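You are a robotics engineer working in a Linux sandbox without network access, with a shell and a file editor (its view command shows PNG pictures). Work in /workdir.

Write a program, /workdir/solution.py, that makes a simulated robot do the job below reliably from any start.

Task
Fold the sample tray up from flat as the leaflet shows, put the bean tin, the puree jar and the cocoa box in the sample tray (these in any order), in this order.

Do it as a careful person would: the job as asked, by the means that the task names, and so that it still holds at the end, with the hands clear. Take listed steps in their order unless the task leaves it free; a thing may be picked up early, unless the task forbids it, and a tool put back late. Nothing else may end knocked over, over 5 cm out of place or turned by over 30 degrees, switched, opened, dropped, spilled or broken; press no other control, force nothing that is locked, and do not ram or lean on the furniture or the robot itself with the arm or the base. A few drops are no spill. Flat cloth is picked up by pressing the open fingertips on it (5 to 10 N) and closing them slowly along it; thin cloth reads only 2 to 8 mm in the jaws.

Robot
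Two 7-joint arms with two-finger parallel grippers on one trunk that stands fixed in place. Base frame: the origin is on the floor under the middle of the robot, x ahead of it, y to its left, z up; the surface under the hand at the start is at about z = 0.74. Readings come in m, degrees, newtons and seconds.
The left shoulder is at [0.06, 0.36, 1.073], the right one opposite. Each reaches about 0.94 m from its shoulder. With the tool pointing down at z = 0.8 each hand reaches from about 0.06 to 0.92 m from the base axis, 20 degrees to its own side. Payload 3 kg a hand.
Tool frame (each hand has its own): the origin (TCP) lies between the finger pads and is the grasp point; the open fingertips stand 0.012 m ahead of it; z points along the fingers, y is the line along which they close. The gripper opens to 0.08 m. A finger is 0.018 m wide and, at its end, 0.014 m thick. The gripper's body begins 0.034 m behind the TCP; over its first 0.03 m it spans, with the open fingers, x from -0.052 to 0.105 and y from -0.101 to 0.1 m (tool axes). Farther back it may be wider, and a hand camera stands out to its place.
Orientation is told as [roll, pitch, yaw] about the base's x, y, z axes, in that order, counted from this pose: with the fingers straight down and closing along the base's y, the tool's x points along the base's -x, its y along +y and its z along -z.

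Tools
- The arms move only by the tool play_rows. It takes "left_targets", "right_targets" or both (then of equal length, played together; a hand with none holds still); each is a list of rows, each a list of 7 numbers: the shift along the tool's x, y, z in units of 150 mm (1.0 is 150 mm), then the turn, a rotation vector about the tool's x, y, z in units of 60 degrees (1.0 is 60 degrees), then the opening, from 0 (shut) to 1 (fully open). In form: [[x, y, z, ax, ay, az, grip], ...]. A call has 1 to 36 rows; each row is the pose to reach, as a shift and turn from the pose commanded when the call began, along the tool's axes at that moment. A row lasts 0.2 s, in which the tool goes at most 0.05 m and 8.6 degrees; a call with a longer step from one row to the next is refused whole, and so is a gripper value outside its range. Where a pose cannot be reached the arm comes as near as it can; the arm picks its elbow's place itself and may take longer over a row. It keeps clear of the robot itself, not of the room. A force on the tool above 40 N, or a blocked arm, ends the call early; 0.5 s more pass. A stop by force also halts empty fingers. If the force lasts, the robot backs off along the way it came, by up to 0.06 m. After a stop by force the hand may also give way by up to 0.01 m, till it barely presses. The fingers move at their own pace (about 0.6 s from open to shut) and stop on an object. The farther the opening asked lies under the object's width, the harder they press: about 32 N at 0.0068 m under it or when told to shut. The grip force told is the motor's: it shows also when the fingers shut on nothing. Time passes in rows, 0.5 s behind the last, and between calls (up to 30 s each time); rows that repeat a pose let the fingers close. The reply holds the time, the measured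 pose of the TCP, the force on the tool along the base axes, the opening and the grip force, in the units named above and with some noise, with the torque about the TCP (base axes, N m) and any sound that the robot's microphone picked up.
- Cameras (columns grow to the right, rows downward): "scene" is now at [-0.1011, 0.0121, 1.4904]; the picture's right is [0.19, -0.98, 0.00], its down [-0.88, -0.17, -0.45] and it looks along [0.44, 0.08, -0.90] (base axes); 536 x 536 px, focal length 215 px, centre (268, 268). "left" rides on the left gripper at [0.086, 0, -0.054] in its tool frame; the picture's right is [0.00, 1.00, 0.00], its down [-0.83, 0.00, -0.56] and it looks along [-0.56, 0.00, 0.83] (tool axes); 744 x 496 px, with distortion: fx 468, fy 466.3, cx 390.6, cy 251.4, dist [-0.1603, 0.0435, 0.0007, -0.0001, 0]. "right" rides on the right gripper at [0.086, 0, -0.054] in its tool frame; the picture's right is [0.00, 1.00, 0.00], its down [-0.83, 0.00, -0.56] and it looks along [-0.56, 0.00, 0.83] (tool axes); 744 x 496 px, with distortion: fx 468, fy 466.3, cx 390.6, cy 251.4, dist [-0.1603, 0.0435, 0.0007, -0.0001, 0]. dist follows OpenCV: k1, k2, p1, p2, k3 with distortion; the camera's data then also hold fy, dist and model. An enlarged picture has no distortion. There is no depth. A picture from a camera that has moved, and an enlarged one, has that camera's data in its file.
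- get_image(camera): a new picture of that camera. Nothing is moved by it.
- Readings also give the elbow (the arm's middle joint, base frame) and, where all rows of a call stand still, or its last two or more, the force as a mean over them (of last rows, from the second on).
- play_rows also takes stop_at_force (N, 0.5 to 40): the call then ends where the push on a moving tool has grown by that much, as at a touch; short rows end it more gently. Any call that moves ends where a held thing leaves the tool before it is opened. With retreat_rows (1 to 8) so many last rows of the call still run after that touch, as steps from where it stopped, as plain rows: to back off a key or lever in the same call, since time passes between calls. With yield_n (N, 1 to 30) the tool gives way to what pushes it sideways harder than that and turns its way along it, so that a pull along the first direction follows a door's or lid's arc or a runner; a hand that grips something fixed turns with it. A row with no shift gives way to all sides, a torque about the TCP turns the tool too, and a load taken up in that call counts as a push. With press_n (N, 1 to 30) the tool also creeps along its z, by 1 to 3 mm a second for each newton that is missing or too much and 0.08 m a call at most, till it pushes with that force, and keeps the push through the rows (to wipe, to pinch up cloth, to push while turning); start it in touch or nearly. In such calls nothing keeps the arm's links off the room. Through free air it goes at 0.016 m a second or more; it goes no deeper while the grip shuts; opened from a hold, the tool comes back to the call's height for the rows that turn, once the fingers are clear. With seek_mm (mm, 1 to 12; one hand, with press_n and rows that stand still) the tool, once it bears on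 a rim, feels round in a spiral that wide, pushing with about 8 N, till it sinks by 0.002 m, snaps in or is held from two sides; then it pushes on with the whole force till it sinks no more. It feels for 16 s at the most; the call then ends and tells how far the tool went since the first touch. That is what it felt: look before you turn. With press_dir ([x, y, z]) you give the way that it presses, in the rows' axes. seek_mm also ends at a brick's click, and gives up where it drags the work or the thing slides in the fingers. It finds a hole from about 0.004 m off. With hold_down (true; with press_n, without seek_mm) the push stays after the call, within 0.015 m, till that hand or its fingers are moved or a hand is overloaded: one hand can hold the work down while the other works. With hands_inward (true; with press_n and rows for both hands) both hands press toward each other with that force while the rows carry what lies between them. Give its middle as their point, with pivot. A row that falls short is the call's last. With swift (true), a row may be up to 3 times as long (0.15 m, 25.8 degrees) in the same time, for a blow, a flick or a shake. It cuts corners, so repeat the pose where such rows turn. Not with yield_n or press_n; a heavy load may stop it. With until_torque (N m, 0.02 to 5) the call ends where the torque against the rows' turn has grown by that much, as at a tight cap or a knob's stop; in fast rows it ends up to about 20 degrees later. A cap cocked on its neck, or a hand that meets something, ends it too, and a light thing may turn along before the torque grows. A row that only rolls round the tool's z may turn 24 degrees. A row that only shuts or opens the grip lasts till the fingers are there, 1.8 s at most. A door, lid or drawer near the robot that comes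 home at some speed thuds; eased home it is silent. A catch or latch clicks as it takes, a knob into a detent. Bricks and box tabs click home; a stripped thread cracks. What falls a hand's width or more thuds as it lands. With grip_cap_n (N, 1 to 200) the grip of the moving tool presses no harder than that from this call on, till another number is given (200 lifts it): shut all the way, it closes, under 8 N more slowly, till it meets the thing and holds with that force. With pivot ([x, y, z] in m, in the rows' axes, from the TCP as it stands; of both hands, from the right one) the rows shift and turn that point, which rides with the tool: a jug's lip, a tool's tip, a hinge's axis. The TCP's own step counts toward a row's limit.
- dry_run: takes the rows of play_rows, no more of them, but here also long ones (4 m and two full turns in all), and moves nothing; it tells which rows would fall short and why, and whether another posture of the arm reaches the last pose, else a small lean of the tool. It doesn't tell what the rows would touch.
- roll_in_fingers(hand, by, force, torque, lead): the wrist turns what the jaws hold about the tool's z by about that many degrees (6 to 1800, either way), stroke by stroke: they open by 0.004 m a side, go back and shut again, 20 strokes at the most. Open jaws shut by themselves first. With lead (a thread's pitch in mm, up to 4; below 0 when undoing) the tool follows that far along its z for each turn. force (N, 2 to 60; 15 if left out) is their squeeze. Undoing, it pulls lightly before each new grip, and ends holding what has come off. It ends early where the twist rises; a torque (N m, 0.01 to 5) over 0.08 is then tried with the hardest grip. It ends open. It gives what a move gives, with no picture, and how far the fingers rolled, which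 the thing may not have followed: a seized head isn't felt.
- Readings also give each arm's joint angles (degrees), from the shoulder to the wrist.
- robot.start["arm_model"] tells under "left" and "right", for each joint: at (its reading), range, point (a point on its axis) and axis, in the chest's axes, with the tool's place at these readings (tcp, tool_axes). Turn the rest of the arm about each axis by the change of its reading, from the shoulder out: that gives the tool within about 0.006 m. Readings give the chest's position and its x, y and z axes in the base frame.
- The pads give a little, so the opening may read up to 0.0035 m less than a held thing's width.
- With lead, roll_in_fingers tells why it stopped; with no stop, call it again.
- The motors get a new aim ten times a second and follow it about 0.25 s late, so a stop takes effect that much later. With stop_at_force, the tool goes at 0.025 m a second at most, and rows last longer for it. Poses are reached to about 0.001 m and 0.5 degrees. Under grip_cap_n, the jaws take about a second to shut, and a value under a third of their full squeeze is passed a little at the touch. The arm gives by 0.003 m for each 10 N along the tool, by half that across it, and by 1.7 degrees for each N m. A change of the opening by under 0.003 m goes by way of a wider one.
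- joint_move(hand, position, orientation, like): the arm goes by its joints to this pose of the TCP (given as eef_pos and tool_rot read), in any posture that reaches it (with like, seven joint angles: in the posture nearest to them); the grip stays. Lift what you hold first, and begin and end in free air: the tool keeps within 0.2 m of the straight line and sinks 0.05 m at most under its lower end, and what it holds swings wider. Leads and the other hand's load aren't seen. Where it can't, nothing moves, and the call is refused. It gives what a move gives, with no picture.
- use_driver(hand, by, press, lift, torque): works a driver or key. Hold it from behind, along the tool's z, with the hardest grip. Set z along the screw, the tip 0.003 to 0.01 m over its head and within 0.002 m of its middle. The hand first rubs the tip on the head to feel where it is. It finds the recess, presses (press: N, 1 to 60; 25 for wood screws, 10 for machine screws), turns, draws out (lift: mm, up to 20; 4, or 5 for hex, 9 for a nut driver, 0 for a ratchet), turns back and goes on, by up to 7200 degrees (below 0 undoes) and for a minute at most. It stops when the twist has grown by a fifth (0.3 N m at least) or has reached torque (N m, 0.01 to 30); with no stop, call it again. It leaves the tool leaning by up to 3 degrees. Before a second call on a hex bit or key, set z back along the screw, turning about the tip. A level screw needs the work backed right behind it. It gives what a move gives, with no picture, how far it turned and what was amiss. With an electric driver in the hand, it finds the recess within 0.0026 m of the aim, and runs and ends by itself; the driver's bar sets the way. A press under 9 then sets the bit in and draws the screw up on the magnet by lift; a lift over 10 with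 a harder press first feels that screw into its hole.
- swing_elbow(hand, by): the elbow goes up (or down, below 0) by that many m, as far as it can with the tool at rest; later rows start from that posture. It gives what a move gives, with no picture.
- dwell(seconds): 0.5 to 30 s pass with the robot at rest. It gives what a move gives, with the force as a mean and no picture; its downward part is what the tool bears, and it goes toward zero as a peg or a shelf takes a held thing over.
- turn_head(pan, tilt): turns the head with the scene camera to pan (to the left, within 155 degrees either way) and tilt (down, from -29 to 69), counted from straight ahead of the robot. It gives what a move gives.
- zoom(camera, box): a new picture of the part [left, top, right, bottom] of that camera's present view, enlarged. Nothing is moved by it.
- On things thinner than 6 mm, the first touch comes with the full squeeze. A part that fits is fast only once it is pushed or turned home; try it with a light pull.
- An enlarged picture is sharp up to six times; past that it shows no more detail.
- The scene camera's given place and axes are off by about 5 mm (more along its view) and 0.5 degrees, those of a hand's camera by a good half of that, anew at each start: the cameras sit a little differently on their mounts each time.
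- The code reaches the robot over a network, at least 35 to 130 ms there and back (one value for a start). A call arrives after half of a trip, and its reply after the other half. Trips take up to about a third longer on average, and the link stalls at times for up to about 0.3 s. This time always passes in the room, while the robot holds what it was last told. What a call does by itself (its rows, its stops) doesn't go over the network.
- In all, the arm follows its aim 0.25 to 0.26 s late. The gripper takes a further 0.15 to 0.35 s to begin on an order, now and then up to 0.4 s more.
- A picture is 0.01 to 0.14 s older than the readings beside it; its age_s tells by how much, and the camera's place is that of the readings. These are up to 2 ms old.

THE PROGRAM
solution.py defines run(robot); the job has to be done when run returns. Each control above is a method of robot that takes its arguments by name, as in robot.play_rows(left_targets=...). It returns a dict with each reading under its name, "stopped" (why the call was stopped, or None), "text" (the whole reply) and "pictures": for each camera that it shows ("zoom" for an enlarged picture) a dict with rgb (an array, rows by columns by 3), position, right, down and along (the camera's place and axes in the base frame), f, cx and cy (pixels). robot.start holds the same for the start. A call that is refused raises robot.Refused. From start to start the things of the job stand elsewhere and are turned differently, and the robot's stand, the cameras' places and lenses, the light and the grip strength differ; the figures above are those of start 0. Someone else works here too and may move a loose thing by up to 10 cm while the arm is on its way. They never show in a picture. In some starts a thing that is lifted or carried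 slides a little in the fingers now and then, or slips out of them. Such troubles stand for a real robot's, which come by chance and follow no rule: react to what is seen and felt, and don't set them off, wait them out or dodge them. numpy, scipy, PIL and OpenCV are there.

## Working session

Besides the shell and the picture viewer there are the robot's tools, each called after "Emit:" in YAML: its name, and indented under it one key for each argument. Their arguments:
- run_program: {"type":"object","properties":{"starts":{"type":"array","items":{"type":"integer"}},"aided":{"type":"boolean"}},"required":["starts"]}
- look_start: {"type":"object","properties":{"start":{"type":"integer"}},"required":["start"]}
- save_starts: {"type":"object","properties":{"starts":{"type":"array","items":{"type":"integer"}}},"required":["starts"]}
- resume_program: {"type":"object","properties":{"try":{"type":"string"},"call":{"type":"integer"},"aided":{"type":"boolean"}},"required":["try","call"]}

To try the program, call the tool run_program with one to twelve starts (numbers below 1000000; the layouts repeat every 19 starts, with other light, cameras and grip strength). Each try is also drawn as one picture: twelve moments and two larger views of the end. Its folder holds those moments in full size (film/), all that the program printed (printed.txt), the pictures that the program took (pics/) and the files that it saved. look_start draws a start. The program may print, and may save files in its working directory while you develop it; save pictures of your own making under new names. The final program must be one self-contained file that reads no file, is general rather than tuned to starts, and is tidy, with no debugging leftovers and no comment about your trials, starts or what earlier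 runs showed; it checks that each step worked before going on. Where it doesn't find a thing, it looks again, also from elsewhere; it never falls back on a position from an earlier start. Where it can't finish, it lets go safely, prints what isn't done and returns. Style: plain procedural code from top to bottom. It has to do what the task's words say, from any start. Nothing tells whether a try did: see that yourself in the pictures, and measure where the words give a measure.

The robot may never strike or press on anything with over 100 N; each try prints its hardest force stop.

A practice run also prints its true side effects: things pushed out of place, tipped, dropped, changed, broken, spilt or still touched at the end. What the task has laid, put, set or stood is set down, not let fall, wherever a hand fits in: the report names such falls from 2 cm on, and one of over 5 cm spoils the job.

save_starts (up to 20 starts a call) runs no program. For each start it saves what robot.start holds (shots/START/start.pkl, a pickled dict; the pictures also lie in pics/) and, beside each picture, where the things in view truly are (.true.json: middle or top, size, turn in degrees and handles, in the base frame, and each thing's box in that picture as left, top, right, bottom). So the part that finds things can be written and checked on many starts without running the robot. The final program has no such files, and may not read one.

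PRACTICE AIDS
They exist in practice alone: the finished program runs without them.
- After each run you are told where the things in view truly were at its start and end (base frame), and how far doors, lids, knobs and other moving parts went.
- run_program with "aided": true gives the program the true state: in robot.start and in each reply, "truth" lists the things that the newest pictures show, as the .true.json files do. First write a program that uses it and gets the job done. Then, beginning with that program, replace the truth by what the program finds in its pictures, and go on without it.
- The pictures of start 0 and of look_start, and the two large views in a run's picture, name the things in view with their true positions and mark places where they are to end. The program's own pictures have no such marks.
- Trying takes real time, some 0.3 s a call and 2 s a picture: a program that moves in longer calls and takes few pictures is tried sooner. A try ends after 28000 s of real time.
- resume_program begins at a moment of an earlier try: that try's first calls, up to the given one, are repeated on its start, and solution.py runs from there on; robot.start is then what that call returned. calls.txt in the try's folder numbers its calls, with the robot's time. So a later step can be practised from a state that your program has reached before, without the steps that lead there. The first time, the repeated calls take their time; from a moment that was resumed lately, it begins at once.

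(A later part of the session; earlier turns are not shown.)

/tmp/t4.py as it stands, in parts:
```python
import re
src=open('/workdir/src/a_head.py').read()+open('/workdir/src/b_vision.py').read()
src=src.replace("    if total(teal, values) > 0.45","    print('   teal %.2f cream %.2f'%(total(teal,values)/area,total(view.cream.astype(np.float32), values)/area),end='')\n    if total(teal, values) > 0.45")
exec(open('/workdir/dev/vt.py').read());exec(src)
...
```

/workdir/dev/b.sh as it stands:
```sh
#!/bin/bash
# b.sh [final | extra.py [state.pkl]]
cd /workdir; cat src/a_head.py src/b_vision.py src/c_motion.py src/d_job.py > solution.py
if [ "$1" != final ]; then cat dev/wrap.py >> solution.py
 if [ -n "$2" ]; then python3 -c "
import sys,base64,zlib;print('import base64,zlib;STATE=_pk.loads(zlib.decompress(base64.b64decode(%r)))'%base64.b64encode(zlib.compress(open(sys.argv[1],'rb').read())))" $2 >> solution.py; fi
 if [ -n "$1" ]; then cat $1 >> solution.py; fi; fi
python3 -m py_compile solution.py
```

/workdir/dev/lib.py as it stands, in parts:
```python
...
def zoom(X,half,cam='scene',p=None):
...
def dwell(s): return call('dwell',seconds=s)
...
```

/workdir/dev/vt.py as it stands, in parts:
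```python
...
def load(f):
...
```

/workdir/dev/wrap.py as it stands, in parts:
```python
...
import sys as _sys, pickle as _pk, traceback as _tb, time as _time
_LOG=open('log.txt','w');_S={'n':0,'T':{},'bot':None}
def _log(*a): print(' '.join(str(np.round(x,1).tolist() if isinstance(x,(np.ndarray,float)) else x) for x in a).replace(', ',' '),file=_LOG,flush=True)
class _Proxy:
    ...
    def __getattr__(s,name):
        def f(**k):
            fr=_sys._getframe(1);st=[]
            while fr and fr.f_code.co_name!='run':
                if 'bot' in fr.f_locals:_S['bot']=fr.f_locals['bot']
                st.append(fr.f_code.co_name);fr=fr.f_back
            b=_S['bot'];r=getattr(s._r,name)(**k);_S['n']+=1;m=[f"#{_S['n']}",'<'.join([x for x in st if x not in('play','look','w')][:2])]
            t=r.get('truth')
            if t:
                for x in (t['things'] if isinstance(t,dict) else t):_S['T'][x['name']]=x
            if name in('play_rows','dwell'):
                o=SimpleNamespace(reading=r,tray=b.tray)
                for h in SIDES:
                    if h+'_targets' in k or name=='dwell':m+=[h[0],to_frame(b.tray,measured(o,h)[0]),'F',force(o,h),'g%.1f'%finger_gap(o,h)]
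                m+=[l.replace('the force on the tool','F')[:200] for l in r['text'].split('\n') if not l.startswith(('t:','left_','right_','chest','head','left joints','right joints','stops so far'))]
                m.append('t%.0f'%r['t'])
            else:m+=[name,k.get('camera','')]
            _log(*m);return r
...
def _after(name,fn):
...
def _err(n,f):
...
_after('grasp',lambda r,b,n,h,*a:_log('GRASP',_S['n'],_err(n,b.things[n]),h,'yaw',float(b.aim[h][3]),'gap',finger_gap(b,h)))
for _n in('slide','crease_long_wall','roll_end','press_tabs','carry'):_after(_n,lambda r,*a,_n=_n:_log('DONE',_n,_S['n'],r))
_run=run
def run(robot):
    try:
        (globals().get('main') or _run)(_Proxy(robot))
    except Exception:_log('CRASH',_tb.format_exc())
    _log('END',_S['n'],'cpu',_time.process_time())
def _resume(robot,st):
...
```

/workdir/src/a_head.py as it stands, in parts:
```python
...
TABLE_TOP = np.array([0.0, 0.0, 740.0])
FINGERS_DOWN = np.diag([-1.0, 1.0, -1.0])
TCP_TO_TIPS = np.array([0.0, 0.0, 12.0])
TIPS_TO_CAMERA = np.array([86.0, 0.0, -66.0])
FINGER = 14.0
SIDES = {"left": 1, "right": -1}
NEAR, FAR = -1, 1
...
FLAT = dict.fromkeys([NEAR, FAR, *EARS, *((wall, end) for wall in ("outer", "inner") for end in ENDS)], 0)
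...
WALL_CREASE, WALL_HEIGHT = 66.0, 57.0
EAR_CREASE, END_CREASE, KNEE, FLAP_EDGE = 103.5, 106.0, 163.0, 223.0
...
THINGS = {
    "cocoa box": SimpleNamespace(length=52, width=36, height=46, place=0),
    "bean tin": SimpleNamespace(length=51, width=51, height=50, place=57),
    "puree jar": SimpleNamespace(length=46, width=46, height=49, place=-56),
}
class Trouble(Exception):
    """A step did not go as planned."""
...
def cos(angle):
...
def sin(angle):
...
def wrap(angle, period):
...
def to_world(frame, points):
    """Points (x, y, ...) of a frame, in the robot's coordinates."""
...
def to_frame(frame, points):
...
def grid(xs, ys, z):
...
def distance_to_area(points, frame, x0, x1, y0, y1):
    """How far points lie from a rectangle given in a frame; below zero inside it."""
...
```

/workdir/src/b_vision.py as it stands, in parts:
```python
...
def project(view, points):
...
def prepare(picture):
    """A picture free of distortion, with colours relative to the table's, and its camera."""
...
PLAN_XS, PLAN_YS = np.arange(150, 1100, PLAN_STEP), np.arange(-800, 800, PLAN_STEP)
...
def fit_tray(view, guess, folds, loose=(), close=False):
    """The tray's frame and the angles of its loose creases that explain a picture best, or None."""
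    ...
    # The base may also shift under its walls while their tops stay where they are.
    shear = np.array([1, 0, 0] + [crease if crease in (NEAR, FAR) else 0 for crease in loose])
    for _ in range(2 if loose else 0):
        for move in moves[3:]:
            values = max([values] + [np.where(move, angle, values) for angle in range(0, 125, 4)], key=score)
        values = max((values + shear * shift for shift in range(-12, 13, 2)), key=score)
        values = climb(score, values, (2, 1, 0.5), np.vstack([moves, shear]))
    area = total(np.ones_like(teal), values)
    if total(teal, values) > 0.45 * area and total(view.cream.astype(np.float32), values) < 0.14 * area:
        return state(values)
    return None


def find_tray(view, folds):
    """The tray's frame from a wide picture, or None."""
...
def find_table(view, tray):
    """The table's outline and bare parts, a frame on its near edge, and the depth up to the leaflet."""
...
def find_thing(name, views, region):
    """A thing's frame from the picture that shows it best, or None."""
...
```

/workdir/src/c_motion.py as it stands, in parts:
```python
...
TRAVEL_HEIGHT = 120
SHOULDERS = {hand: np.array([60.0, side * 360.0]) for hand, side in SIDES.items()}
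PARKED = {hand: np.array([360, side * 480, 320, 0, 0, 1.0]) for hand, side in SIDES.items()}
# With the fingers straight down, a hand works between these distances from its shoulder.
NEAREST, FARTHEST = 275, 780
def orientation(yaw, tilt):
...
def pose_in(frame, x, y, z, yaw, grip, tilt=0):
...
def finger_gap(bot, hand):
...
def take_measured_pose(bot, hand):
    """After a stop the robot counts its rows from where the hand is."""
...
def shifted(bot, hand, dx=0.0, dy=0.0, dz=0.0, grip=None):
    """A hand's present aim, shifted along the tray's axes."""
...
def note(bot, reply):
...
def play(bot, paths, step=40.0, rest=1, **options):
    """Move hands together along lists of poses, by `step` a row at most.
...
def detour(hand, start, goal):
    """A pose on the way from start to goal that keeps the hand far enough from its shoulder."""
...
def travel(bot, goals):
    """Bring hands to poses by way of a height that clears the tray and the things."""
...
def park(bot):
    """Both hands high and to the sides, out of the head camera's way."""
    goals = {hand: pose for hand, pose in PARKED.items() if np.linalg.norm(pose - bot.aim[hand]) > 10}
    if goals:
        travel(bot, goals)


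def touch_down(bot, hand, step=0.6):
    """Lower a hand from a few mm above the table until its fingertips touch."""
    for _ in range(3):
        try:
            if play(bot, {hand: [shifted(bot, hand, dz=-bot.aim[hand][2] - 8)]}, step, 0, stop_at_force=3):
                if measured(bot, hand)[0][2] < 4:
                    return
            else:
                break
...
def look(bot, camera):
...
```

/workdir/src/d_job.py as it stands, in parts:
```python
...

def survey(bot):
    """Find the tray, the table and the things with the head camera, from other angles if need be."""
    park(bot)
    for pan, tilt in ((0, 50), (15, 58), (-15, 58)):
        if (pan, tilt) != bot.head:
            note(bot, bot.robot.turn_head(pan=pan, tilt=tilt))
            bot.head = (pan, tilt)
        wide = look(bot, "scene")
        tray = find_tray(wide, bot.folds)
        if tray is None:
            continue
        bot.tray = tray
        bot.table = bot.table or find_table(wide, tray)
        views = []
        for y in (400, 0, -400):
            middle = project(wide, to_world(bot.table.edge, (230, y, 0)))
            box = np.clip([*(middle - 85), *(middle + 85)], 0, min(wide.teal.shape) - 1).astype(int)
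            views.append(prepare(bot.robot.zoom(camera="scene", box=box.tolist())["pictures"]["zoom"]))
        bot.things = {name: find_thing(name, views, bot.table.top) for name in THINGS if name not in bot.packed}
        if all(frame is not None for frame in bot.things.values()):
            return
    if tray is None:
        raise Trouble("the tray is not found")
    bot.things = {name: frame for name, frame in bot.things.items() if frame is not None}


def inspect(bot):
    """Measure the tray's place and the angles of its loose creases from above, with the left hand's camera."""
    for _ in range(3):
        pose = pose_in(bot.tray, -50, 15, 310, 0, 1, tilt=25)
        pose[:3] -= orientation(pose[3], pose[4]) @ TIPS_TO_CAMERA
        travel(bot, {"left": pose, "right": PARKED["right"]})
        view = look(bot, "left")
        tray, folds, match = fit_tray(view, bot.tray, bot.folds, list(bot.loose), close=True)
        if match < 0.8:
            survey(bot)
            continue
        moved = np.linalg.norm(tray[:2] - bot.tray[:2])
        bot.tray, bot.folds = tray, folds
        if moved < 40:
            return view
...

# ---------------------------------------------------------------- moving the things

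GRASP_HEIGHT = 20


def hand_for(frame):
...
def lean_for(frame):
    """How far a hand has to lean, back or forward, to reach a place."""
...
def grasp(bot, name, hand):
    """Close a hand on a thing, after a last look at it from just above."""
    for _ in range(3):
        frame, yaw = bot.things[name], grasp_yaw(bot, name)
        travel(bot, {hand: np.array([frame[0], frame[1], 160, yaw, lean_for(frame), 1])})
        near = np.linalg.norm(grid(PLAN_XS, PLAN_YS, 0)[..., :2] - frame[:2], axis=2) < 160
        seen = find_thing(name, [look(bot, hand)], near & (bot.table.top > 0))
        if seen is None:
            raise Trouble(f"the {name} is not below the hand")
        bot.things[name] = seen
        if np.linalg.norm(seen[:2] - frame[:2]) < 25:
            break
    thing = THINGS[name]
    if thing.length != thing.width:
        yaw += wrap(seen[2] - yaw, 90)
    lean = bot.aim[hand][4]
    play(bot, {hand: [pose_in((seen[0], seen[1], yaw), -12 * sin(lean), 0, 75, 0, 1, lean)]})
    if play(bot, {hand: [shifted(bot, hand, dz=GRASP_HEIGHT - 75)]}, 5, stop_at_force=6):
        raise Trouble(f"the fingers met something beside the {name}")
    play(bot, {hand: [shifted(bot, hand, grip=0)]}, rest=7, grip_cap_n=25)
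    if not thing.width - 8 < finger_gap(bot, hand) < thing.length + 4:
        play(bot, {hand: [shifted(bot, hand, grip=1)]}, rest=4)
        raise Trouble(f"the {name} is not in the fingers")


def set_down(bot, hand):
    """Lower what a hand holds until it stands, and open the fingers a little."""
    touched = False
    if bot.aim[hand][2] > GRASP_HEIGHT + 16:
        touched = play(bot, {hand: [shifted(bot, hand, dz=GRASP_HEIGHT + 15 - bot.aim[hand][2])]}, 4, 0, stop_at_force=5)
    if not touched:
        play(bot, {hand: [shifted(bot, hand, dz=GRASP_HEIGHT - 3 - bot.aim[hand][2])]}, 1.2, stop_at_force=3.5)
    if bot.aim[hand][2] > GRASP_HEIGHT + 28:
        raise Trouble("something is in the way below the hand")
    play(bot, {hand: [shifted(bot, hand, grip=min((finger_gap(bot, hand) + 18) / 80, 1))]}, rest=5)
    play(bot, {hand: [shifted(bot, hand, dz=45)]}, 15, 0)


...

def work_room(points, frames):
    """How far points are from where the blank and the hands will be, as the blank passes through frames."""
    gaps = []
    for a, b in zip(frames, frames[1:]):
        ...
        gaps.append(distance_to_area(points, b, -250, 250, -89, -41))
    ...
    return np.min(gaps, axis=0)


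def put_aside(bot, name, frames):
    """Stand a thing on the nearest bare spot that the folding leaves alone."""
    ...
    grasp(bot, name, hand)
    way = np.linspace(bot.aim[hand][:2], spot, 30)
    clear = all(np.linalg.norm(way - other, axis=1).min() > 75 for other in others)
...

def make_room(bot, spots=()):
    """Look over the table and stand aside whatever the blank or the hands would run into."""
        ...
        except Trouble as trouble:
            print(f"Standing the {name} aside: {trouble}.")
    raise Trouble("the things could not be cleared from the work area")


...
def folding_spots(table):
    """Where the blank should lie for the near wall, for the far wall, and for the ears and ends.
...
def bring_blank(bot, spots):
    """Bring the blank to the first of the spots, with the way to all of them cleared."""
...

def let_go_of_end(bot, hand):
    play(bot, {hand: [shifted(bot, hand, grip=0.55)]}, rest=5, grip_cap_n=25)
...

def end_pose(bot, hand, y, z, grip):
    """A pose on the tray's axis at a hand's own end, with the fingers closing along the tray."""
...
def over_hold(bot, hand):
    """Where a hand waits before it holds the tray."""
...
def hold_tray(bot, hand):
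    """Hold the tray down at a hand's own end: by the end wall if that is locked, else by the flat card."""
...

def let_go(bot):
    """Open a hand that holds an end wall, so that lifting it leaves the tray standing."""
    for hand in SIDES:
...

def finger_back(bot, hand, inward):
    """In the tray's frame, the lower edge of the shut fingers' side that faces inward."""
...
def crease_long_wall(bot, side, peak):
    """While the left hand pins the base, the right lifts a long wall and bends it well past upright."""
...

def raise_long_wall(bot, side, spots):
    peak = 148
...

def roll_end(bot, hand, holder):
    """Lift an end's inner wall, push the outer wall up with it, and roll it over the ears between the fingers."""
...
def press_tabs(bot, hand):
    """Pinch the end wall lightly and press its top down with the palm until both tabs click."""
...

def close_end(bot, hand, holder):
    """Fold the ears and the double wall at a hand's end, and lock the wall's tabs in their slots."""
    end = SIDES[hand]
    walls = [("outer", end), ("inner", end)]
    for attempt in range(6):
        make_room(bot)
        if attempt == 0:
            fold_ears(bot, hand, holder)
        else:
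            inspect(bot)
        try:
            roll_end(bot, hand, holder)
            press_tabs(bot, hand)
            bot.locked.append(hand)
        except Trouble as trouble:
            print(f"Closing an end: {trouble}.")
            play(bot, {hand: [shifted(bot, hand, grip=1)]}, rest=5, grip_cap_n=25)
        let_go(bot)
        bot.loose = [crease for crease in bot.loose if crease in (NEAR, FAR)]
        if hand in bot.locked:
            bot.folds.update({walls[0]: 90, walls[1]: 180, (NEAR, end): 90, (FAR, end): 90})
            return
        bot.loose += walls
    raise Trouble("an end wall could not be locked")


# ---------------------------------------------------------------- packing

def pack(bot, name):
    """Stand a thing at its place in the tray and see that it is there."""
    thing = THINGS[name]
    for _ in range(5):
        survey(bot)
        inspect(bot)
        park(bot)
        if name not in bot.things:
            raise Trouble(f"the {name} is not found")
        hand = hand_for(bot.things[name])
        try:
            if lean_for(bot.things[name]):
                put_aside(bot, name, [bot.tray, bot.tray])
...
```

View /tmp/a.png

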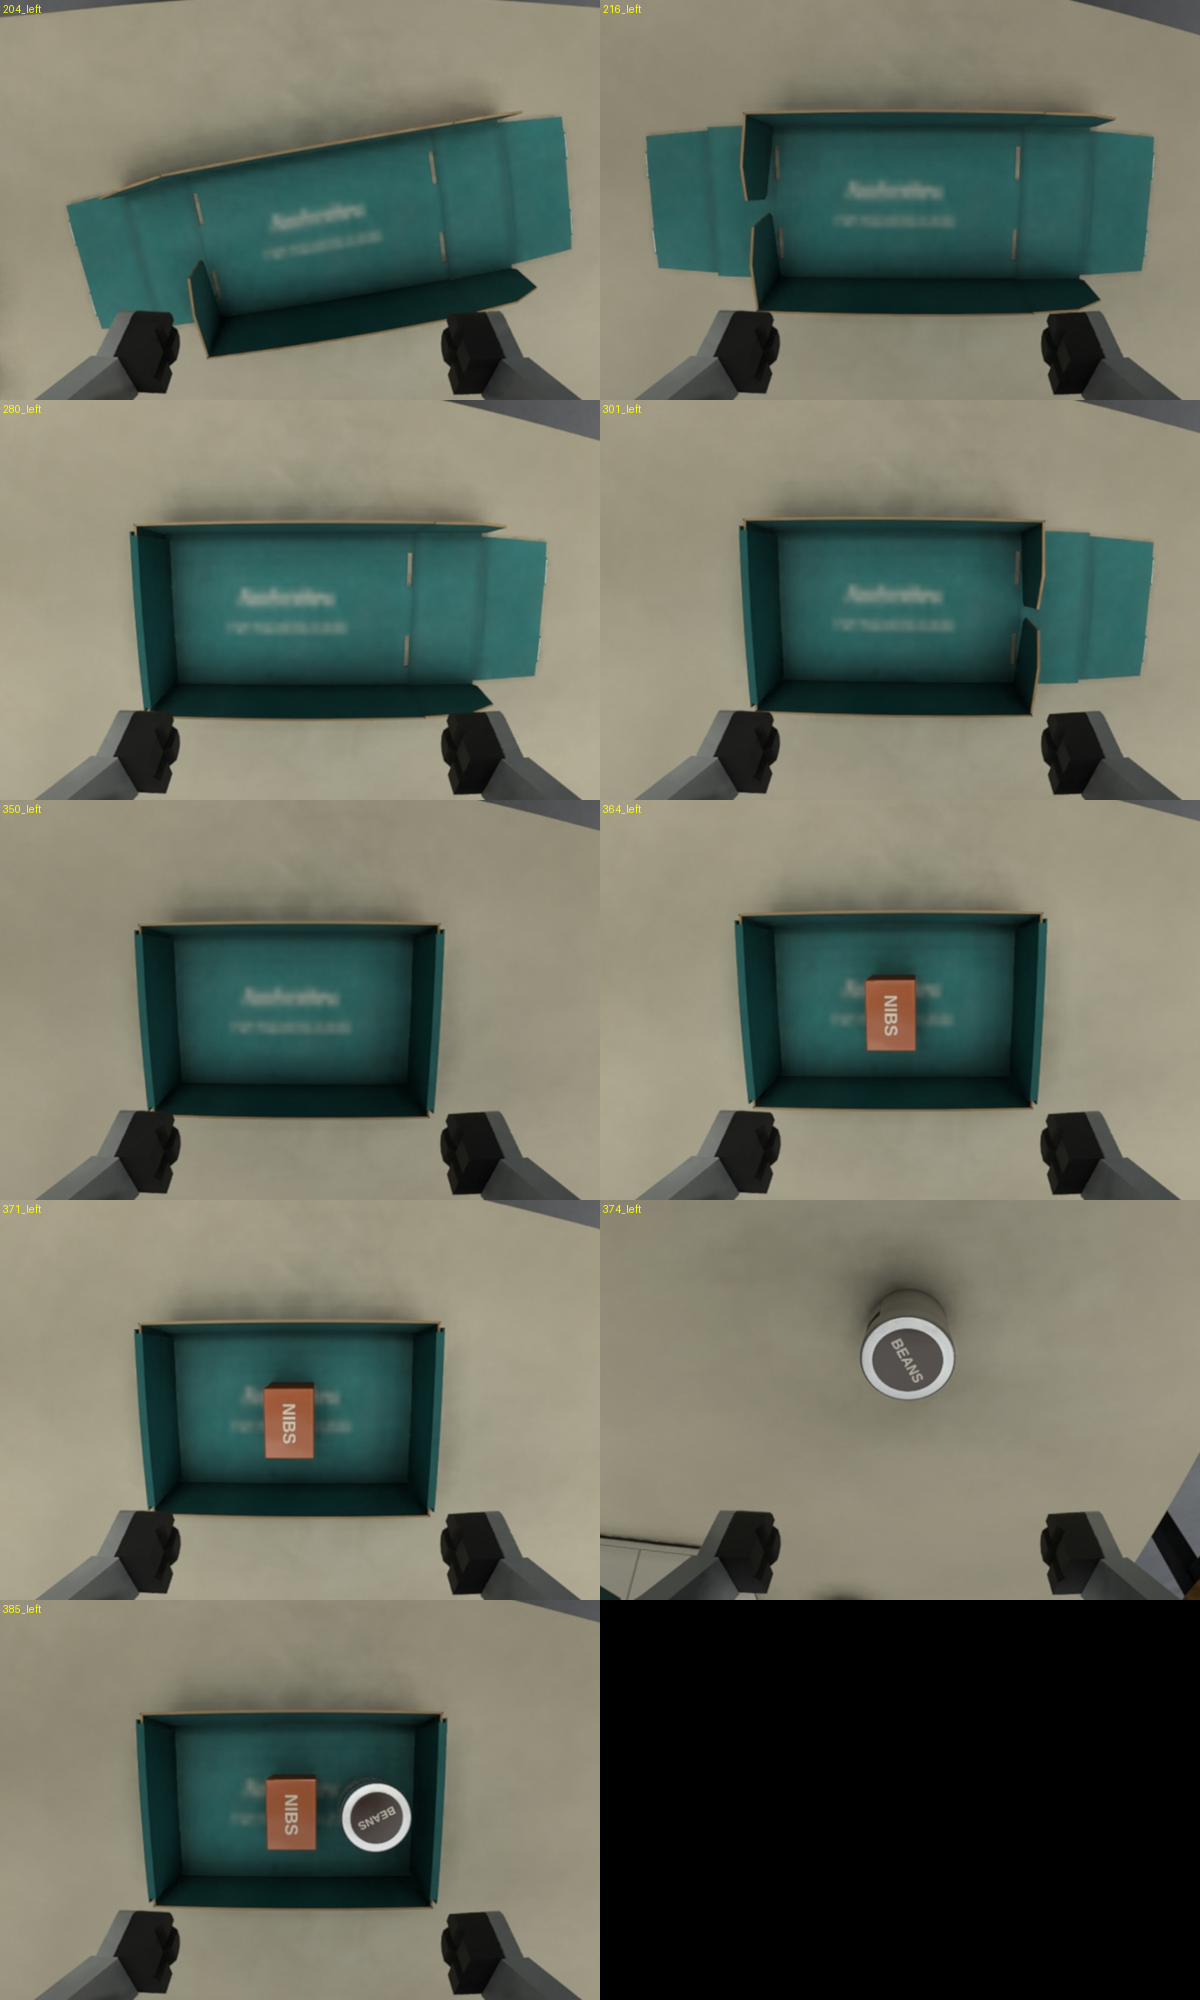

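```bash
cd /workdir; python3 - <<'E'
p='src/b_vision.py';s=open(p).read()
s=s.replace("< 0.14 * area","< 0.2 * area")
open(p,'w').write(s)

p='src/c_motion.py';s=open(p).read()
s=s.replace('''# With the fingers straight''','''PARKED_JOINTS = {hand: [side * 22, -30, 0, 140, 0, 70, side * 22] for hand, side in SIDES.items()}
# With the fingers straight''')
s=s.replace('''    if goals:
        travel(bot, goals)
''','''    if goals:
        travel(bot, goals)
    for hand in SIDES:
        if abs(bot.reading[hand + "_joint angles"][2]) > 25:
            place = (PARKED[hand][:3] - FINGERS_DOWN @ TCP_TO_TIPS + TABLE_TOP) / 1000
            try:
                note(bot, bot.robot.joint_move(hand=hand, position=place.tolist(), orientation=[0, 0, 0],
                                               like=PARKED_JOINTS[hand]))
                take_measured_pose(bot, hand)
            except bot.robot.Refused:
                print(f"The {hand} elbow stays where it is.")
''')
s=s.replace('''    """Both hands high and to the sides, out of the head camera's way."""''','''    """Both hands high and to the sides, and the elbows over the shoulders, out of the head camera's way."""''')
open(p,'w').write(s)

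p='src/d_job.py';s=open(p).read()
a=s.index('def survey');b=s.index('# ---------------------------------------------------------------- moving the things')
s=s[:a]+'''def survey(bot):
    """Find the tray, the table and the things with the head camera, from other angles if need be."""
    park(bot)
    tray, bot.things = None, {}
    missing = [name for name in THINGS if name not in bot.packed]
    for pan, tilt in ((0, 50), (15, 58), (-15, 58)):
        if (pan, tilt) != bot.head:
            note(bot, bot.robot.turn_head(pan=pan, tilt=tilt))
            bot.head = (pan, tilt)
        wide = look(bot, "scene")
        tray = find_tray(wide, bot.folds) if tray is None else tray
        if tray is None:
            continue
        bot.table = bot.table or find_table(wide, tray)
        views = []
        for y in (400, 0, -400):
            middle = project(wide, to_world(bot.table.edge, (230, y, 0)))
            box = np.clip([*(middle - 85), *(middle + 85)], 0, min(wide.teal.shape) - 1).astype(int)
            views.append(prepare(bot.robot.zoom(camera="scene", box=box.tolist())["pictures"]["zoom"]))
        found = {name: find_thing(name, views, bot.table.top) for name in missing}
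        bot.things.update({name: frame for name, frame in found.items() if frame is not None})
        missing = [name for name in missing if name not in bot.things]
        if not missing:
            break
    if tray is None:
        raise Trouble("the tray is not found")
    # A place measured from close by is the better one for as long as the head camera agrees with it.
    if (abs(tray - bot.tray) > (12, 12, 3)).any():
        bot.tray = tray


def inspect(bot):
    """Measure the tray's place and the angles of its loose creases from above, with the left hand's camera."""
    for _ in range(3):
        pose = pose_in(bot.tray, -50, 15, 310, 0, 1, tilt=25)
        pose[:3] -= orientation(pose[3], pose[4]) @ TIPS_TO_CAMERA
        travel(bot, {"left": pose, "right": PARKED["right"]})
        view = look(bot, "left")
        fit = fit_tray(view, bot.tray, bot.folds, bot.loose, close=True)
        if fit is None:
            survey(bot)
            continue
        moved = np.linalg.norm(fit[0][:2] - bot.tray[:2])
        bot.tray, bot.folds = fit
        if moved < 40:
            return view
    raise Trouble("the tray is not recognised from above")


'''+s[b:]

a=s.index('def set_down');b=s.index('def work_room')
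s=s[:a]+'''def lower(bot, hand):
    """Lower what a hand holds until it stands. True if that is at about the height of the table."""
    fast = GRASP_HEIGHT + 12 - bot.aim[hand][2]
    if fast > -1 or not play(bot, {hand: [shifted(bot, hand, dz=fast)]}, 4, 0, stop_at_force=5):
        play(bot, {hand: [shifted(bot, hand, dz=GRASP_HEIGHT - 4 - bot.aim[hand][2])]}, 1.2, stop_at_force=3.5)
    return bot.aim[hand][2] < GRASP_HEIGHT + 28


def release(bot, hand):
    """Open the fingers a little and draw them up."""
    play(bot, {hand: [shifted(bot, hand, grip=min((finger_gap(bot, hand) + 18) / 80, 1))]}, rest=5, grip_cap_n=GRIP)
    play(bot, {hand: [shifted(bot, hand, dz=50)]}, 15, 0)


def carry(bot, name, hand, goal):
    """Take a held thing to a frame, just above the table while the way is clear, and lower it there."""
    width = finger_gap(bot, hand)
    low = shifted(bot, hand, dz=max(GRASP_HEIGHT + 10 - bot.aim[hand][2], 0))
    way = np.linspace(low, [goal[0], goal[1], low[2], goal[2], low[4], 0], 40)
    clear = np.linalg.norm(way[:, :2] - SHOULDERS[hand], axis=1) > NEAREST - 3 * abs(low[4])
    for other, frame in bot.things.items():
        clear &= (other == name) | (np.linalg.norm(way[:, :2] - frame[:2], axis=1) > 82)
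    if bot.folds[NEAR] > 20:
        length = END_CREASE if len(bot.locked) == 2 else KNEE
        clear &= distance_to_area(way, bot.tray, -85, 85, -length, length) > 60
    path = [low, way[-1]]
    if not clear.all():
        foot = way[max(clear.argmin() - 1, 0)]
        up, over = foot.copy(), way[-1].copy()
        up[2] = over[2] = GRASP_HEIGHT + 78
        path = [low, foot, up, detour(hand, up, over), over]
    for part in (path[:2], path[2:]):
        if part:
            play(bot, {hand: part}, 20, 1)
        if finger_gap(bot, hand) < width - 12:
            raise Trouble(f"the {name} has slipped from the fingers")
    if not lower(bot, hand):
        raise Trouble(f"something is in the way under the {name}")


def move_thing(bot, name, hand, goal):
    """Set a held thing down at a frame; if that fails, set it down where it came from."""
    start = bot.aim[hand][[0, 1, 3]]
    try:
        carry(bot, name, hand, goal)
    except Trouble:
        if finger_gap(bot, hand) > 20:
            carry(bot, name, hand, start)
        raise
    finally:
        let_go(bot)


def let_go(bot):
    """Free the hands of what they hold: an end wall, or a thing, which is lowered first."""
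    for hand in SIDES:
        if bot.aim[hand][5] < 0.3 and finger_gap(bot, hand) > 1.2:
            if finger_gap(bot, hand) > 20 and bot.aim[hand][2] > GRASP_HEIGHT + 28:
                lower(bot, hand)
            release(bot, hand)


'''+s[b:]
s=s.replace("GRASP_HEIGHT = 20\n","GRASP_HEIGHT = 20\nGRIP = 25\n").replace("rest=7, grip_cap_n=25)","rest=7, grip_cap_n=GRIP)")
a=s.index("    way = np.linspace(bot.aim[hand][:2], spot, 30)");b=s.index("def make_room")
s=s[:a]+"    move_thing(bot, name, hand, (*spot, bot.aim[hand][3]))\n\n\n"+s[b:]
s=s.replace('''            print(f"Standing the {name} aside: {trouble}.")
''','''            print(f"Standing the {name} aside: {trouble}.")
            let_go(bot)
''')
a=s.index("def let_go_of_end");b=s.index("def end_pose");s=s[:a]+s[b:]
a=s.index('def let_go(bot):\n    """Open a hand');b=s.index("def finger_back");s=s[:a]+s[b:]

a=s.index("def raise_long_wall");b=s.index("def roll_end")
s=s[:a]+'''def next_peak(bot, crease):
    """How far to bend a crease: farther than last time if it has sprung back too far since."""
    if crease not in bot.peaks:
        bot.peaks[crease] = 149
    elif bot.folds[crease] > 55:
        bot.peaks[crease] = min(bot.peaks[crease] + 88 - bot.folds[crease], 163)
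    return bot.peaks[crease]


def raise_long_wall(bot, side):
    """One go at a long wall. True if it then stands."""
    bring_blank(bot, folding_spots(bot.table)[side == FAR:])
    inspect(bot)
    if bot.folds[side] < 80:
        crease_long_wall(bot, side, next_peak(bot, side))
        inspect(bot)
    return bot.folds[side] >= 80


def crease_ear(bot, hand, side, peak):
    """Push an ear round its crease with the shut fingers, well past square.

    The push is low and starts far out, so that it does not tip the wall and jam the ear on the card below.
    """
    end = SIDES[hand]

    def finger(angle, z=19):
        radius = np.interp(angle, [40, 85], [50, 40])
        x = WALL_CREASE + 0.5 - radius * sin(angle) + cos(angle) + FINGER * np.clip(5 * cos(angle), -1, 1)
        y = EAR_CREASE + radius * cos(angle) + sin(angle) + 9 * np.clip(5 * sin(angle), -1, 1)
        return pose_in(bot.tray, side * x, end * y, z, -90 * end, 0)

    travel(bot, {hand: finger(-25)})
    play(bot, {hand: [finger(angle) for angle in np.linspace(-20, peak, 34)]}, 8, 0)
    note(bot, bot.robot.dwell(seconds=12))
    play(bot, {hand: [finger(angle) for angle in np.linspace(peak, 70, 10)] + [finger(70, 85)]}, 25, 0)


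def fold_ears(bot, hand, holder):
    """One go at the two ears at a hand's end. True if both then stay square."""
    end = SIDES[hand]
    ears = [(FAR, end), (NEAR, end)]
    bot.loose = [NEAR, FAR, *ears]
    make_room(bot)
    inspect(bot)
    if any(bot.folds[ear] < 82 for ear in ears):
        travel(bot, {holder: over_hold(bot, holder), hand: pose_in(bot.tray, 0, end * 150, TRAVEL_HEIGHT, -90 * end, 0)})
        hold_tray(bot, holder)
        for ear in ears:
            if bot.folds[ear] < 82:
                crease_ear(bot, hand, ear[0], next_peak(bot, ear))
        let_go(bot)
        inspect(bot)
    return all(bot.folds[ear] >= 82 for ear in ears)


'''+s[b:]
a=s.index("def close_end")
s=s[:a]+'''def close_end(bot, hand, holder):
    """One go at the double wall at a hand's end. True once its tabs are locked in their slots."""
    end = SIDES[hand]
    outer, inner = ("outer", end), ("inner", end)
    if hand in bot.locked:
        return True
    if outer in bot.loose:
        make_room(bot)
        inspect(bot)
    bot.loose = [NEAR, FAR, outer, inner]
    roll_end(bot, hand, holder)
    press_tabs(bot, hand)
    bot.locked.append(hand)
    bot.loose = [NEAR, FAR]
    bot.folds.update({outer: 90, inner: 180, (NEAR, end): 90, (FAR, end): 90})
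    let_go(bot)
    return True


# ---------------------------------------------------------------- packing

def look_inside(bot):
    """Note where things stand in the tray."""
    view = inspect(bot)
    inside = distance_to_area(grid(PLAN_XS, PLAN_YS, 0), bot.tray, -55, 55, -90, 90) < 0
    found = {name: find_thing(name, [view], inside) for name in THINGS}
    bot.packed = {name: frame for name, frame in found.items() if frame is not None}


def footprint(name, frame):
    """Points at the middle and round the rim of a thing."""
    thing, angles = THINGS[name], np.arange(0, 360, 22.5)
    rim = np.stack([cos(angles), sin(angles)], -1)
    if thing.length != thing.width:
        rim /= abs(rim).max(axis=1, keepdims=True)
    return to_world(frame, np.vstack([rim, [0, 0]]) * (thing.width / 2, thing.length / 2))


def free_place(bot, name, hand):
    """A frame in the tray for a held thing: near its usual place, with room for it and for the fingers."""
    thing = THINGS[name]
    gripped = finger_gap(bot, hand) / 2
    across, fingers = (thing.length + thing.width) / 2 - gripped, gripped + 9 + FINGER
    taken = [to_frame(bot.tray, footprint(other, frame)) for other, frame in bot.packed.items()]
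    usual_turn = 0 if across > gripped + 8 else -90 * SIDES[hand]

    def score(place):
        corners = to_world(place, [(across, gripped), (-across, gripped), (9, fingers), (-9, fingers),
                                   (across, -gripped), (-across, -gripped), (9, -fingers), (-9, -fingers)])
        gaps = [7, ((63, 98) - abs(corners)).min()]
        for points in taken:
            gaps.append(distance_to_area(points, place, -across, across, -gripped, gripped).min())
            gaps.append(distance_to_area(points, place, -9, 9, -fingers, fingers).min())
        return min(gaps) - 0.03 * np.hypot(place[0], place[1] - thing.place) - (place[2] != usual_turn)

    x, y, turn = max(((x, y, turn) for x in range(-36, 37, 6) for y in range(-72, 73, 3)
                      for turn in (0, -90 * SIDES[hand])), key=score)
    return (*to_world(bot.tray, (x, y)), bot.tray[2] + turn)


def pack(bot, name):
    """One go at standing a thing in the tray. True if it is then seen there."""
    look_inside(bot)
    if name in bot.packed:
        return True
    survey(bot)
    if name not in bot.things:
        raise Trouble(f"the {name} is not found")
    hand = hand_for(bot.things[name])
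    if lean_for(bot.things[name]):
        put_aside(bot, name, [bot.tray, bot.tray])
        return False
    grasp(bot, name, hand)
    move_thing(bot, name, hand, free_place(bot, name, hand))
    look_inside(bot)
    return name in bot.packed


# ---------------------------------------------------------------- the job

def keep_trying(bot, words, step, *arguments):
    """Repeat a step until it has worked, letting go after each mishap. False if it never does."""
    for _ in range(7):
        try:
            let_go(bot)
            if step(bot, *arguments):
                return True
        except (Trouble, bot.robot.Refused) as trouble:
            print(f"Trying to {words}: {trouble}.")
    print(f"Could not {words}.")
    return False


def get_bearings(bot):
    survey(bot)
    return True


def centre_blank(bot):
    bring_blank(bot, folding_spots(bot.table)[2:])
    return True


def clear_hands(bot):
    park(bot)
    return True


def fold_tray(bot):
    return (keep_trying(bot, "find the blank", get_bearings)
            and keep_trying(bot, "raise the near long wall", raise_long_wall, NEAR)
            and keep_trying(bot, "raise the far long wall", raise_long_wall, FAR)
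            and keep_trying(bot, "bring the blank within reach of both hands", centre_blank)
            and keep_trying(bot, "fold the right ears", fold_ears, "right", "left")
            and keep_trying(bot, "lock the right end wall", close_end, "right", "left")
            and keep_trying(bot, "fold the left ears", fold_ears, "left", "right")
            and keep_trying(bot, "lock the left end wall", close_end, "left", "right"))


def run(robot):
    bot = SimpleNamespace(robot=robot, reading=robot.start, aim={}, origin={}, clicks=0, head=None, table=None,
                          tray=np.zeros(3), folds=dict(FLAT), loose=[NEAR, FAR], peaks={}, locked=[],
                          things={}, packed={})
    for hand in SIDES:
        bot.aim[hand] = np.array([0, 0, 0, 0, 0, 1.0])
        take_measured_pose(bot, hand)
    folded = fold_tray(bot)
    if folded:
        for name in THINGS:
            keep_trying(bot, f"put the {name} in the tray", pack, name)
    keep_trying(bot, "clear the hands", clear_hands)
    undone = ["folding the tray"] * (not folded) + [f"packing the {name}" for name in THINGS if name not in bot.packed]
    print(f"Not done: {', '.join(undone)}." if undone else "The tray is folded, and all three things stand in it.")
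'''
open(p,'w').write(s)
p='dev/wrap.py';s=open(p).read()
s=s.replace("'press_tabs','carry')","'press_tabs','move_thing')")
s=s.replace("m.append('t%.0f'%r['t'])","m.append('t%.0f'%r['t'])\n                if 'park' in st:m+=['J',np.array(r['left_joint angles']),np.array(r['right_joint angles'])]")
s=s.replace("_run=run\n","_after('look_inside',lambda r,b:_log('INSIDE',*[_err(n,f) for n,f in b.packed.items()]))\n_print=print\ndef print(*a,**k):\n    _print(*a,**k)\n    if 'file' not in k:_log('SAY',_S['n'],*a)\n_run=run\n")
s=s.replace("_log('END',_S['n'],'cpu',_time.process_time())","_log('END',_S['n'],'cpu',_time.process_time(),'wall',_time.strftime('%H:%M:%S'),'from',_T0)").replace("_LOG=open","_T0=_time.strftime('%H:%M:%S');_LOG=open")
open(p,'w').write(s)
E
dev/b.sh; python3 -c "
import pickle;print([k for k in pickle.load(open('/workdir/shots/0/start.pkl','rb'))])"; sed -i 's/total(teal,values)\/area/total(teal,values)\/(area+1)/; s/values)\/area)/values)\/(area+1))/' /tmp/t4.py; python3 /tmp/t4.py | tail -21
```

```text
['stopped', 'text', 't', 'left_eef_pos', 'left_tool_rot', 'left_force', 'left_ft_torque', 'left_finger_gap', 'left_grip_force', 'left_joint angles', 'left_elbow', 'right_eef_pos', 'right_tool_rot', 'right_force', 'right_ft_torque', 'right_finger_gap', 'right_grip_force', 'right_joint angles', 'right_elbow', 'chest position', 'chest axes', 'head pan, tilt', 'pictures', 'arm_model']
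   teal 0.00 cream 0.00s/374_left.png None
   teal 0.81 cream 0.02s/385_left.png [456.   20.    8.5]
   teal 0.93 cream 0.00   teal 0.33 cream 0.53   teal 0.34 cream 0.540 4,-1,-0.7
   teal 0.94 cream 0.00   teal 0.93 cream 0.00   teal 0.94 cream 0.001 1,13,0.4
   teal 0.92 cream 0.00   teal 0.38 cream 0.48   teal 0.37 cream 0.492 10,-6,0.4
   teal 0.92 cream 0.00   teal 0.33 cream 0.54   teal 0.34 cream 0.553 2,-5,0.5
   teal 0.93 cream 0.00   teal 0.32 cream 0.53   teal 0.32 cream 0.534 9,-1,0.9
   teal 0.93 cream 0.00   teal 0.33 cream 0.54   teal 0.32 cream 0.545 9,-6,0.3
   teal 0.93 cream 0.00   teal 0.32 cream 0.55   teal 0.33 cream 0.556 3,1,-0.1
   teal 0.90 cream 0.00   teal 0.73 cream 0.19   teal 0.73 cream 0.207 -5,-1,0.1
   teal 0.92 cream 0.00   teal 0.31 cream 0.57   teal 0.31 cream 0.418 1,4,0.6
   teal 0.94 cream 0.00   teal 0.31 cream 0.56   teal 0.32 cream 0.569 -1,-1,0.3
   teal 0.90 cream 0.01   teal 0.31 cream 0.56   teal 0.31 cream 0.5810 -2,9,0.3
   teal 0.93 cream 0.00   teal 0.30 cream 0.53   teal 0.31 cream 0.5611 6,13,1.0
   teal 0.91 cream 0.00   teal 0.29 cream 0.5312 7,-4,-0.2
   teal 0.92 cream 0.00   teal 0.17 cream 0.2013 2,7,-0.0
   teal 0.91 cream 0.00   teal 0.29 cream 0.54   teal 0.30 cream 0.5714 4,-2,-0.5
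   teal 0.92 cream 0.00   teal 0.35 cream 0.53   teal 0.34 cream 0.4815 5,-10,-0.2
   teal 0.94 cream 0.00   teal 0.30 cream 0.4716 8,3,-0.0
   teal 0.93 cream 0.00   teal 0.28 cream 0.52   teal 0.31 cream 0.5317 6,8,0.0
   teal 0.89 cream 0.01   teal 0.30 cream 0.53   teal 0.31 cream 0.5618 3,-2,-0.9
```

```bash
cd /workdir; python3 - <<'E'
p='src/d_job.py';s=open(p).read()
a=s.index('def release');b=s.index('def carry');s=s[:a]+s[b:]
a=s.index('def let_go');b=s.index('def work_room')
s=s[:a]+'''def let_go(bot):
    """Open the hands and draw them up from what they hold: an end wall, or a thing, which is lowered first."""
    for hand in SIDES:
        gap, height, grip = finger_gap(bot, hand), bot.aim[hand][2], bot.aim[hand][5]
        if grip == 0 and gap > 20:
            if height > GRASP_HEIGHT + 28:
                lower(bot, hand)
            opening = min((gap + 18) / 80, 1)
        elif grip < 1 and gap > 1.2 and height < 55:
            opening = 1
        else:
            continue
        play(bot, {hand: [shifted(bot, hand, grip=opening)]}, rest=5, grip_cap_n=GRIP)
        play(bot, {hand: [shifted(bot, hand, dz=55)]}, 15, 0)


'''+s[b:]
open(p,'w').write(s)
E
dev/b.sh; python3 -m pyflakes solution.py 2>/dev/null | head
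```

```text
(no output)
```

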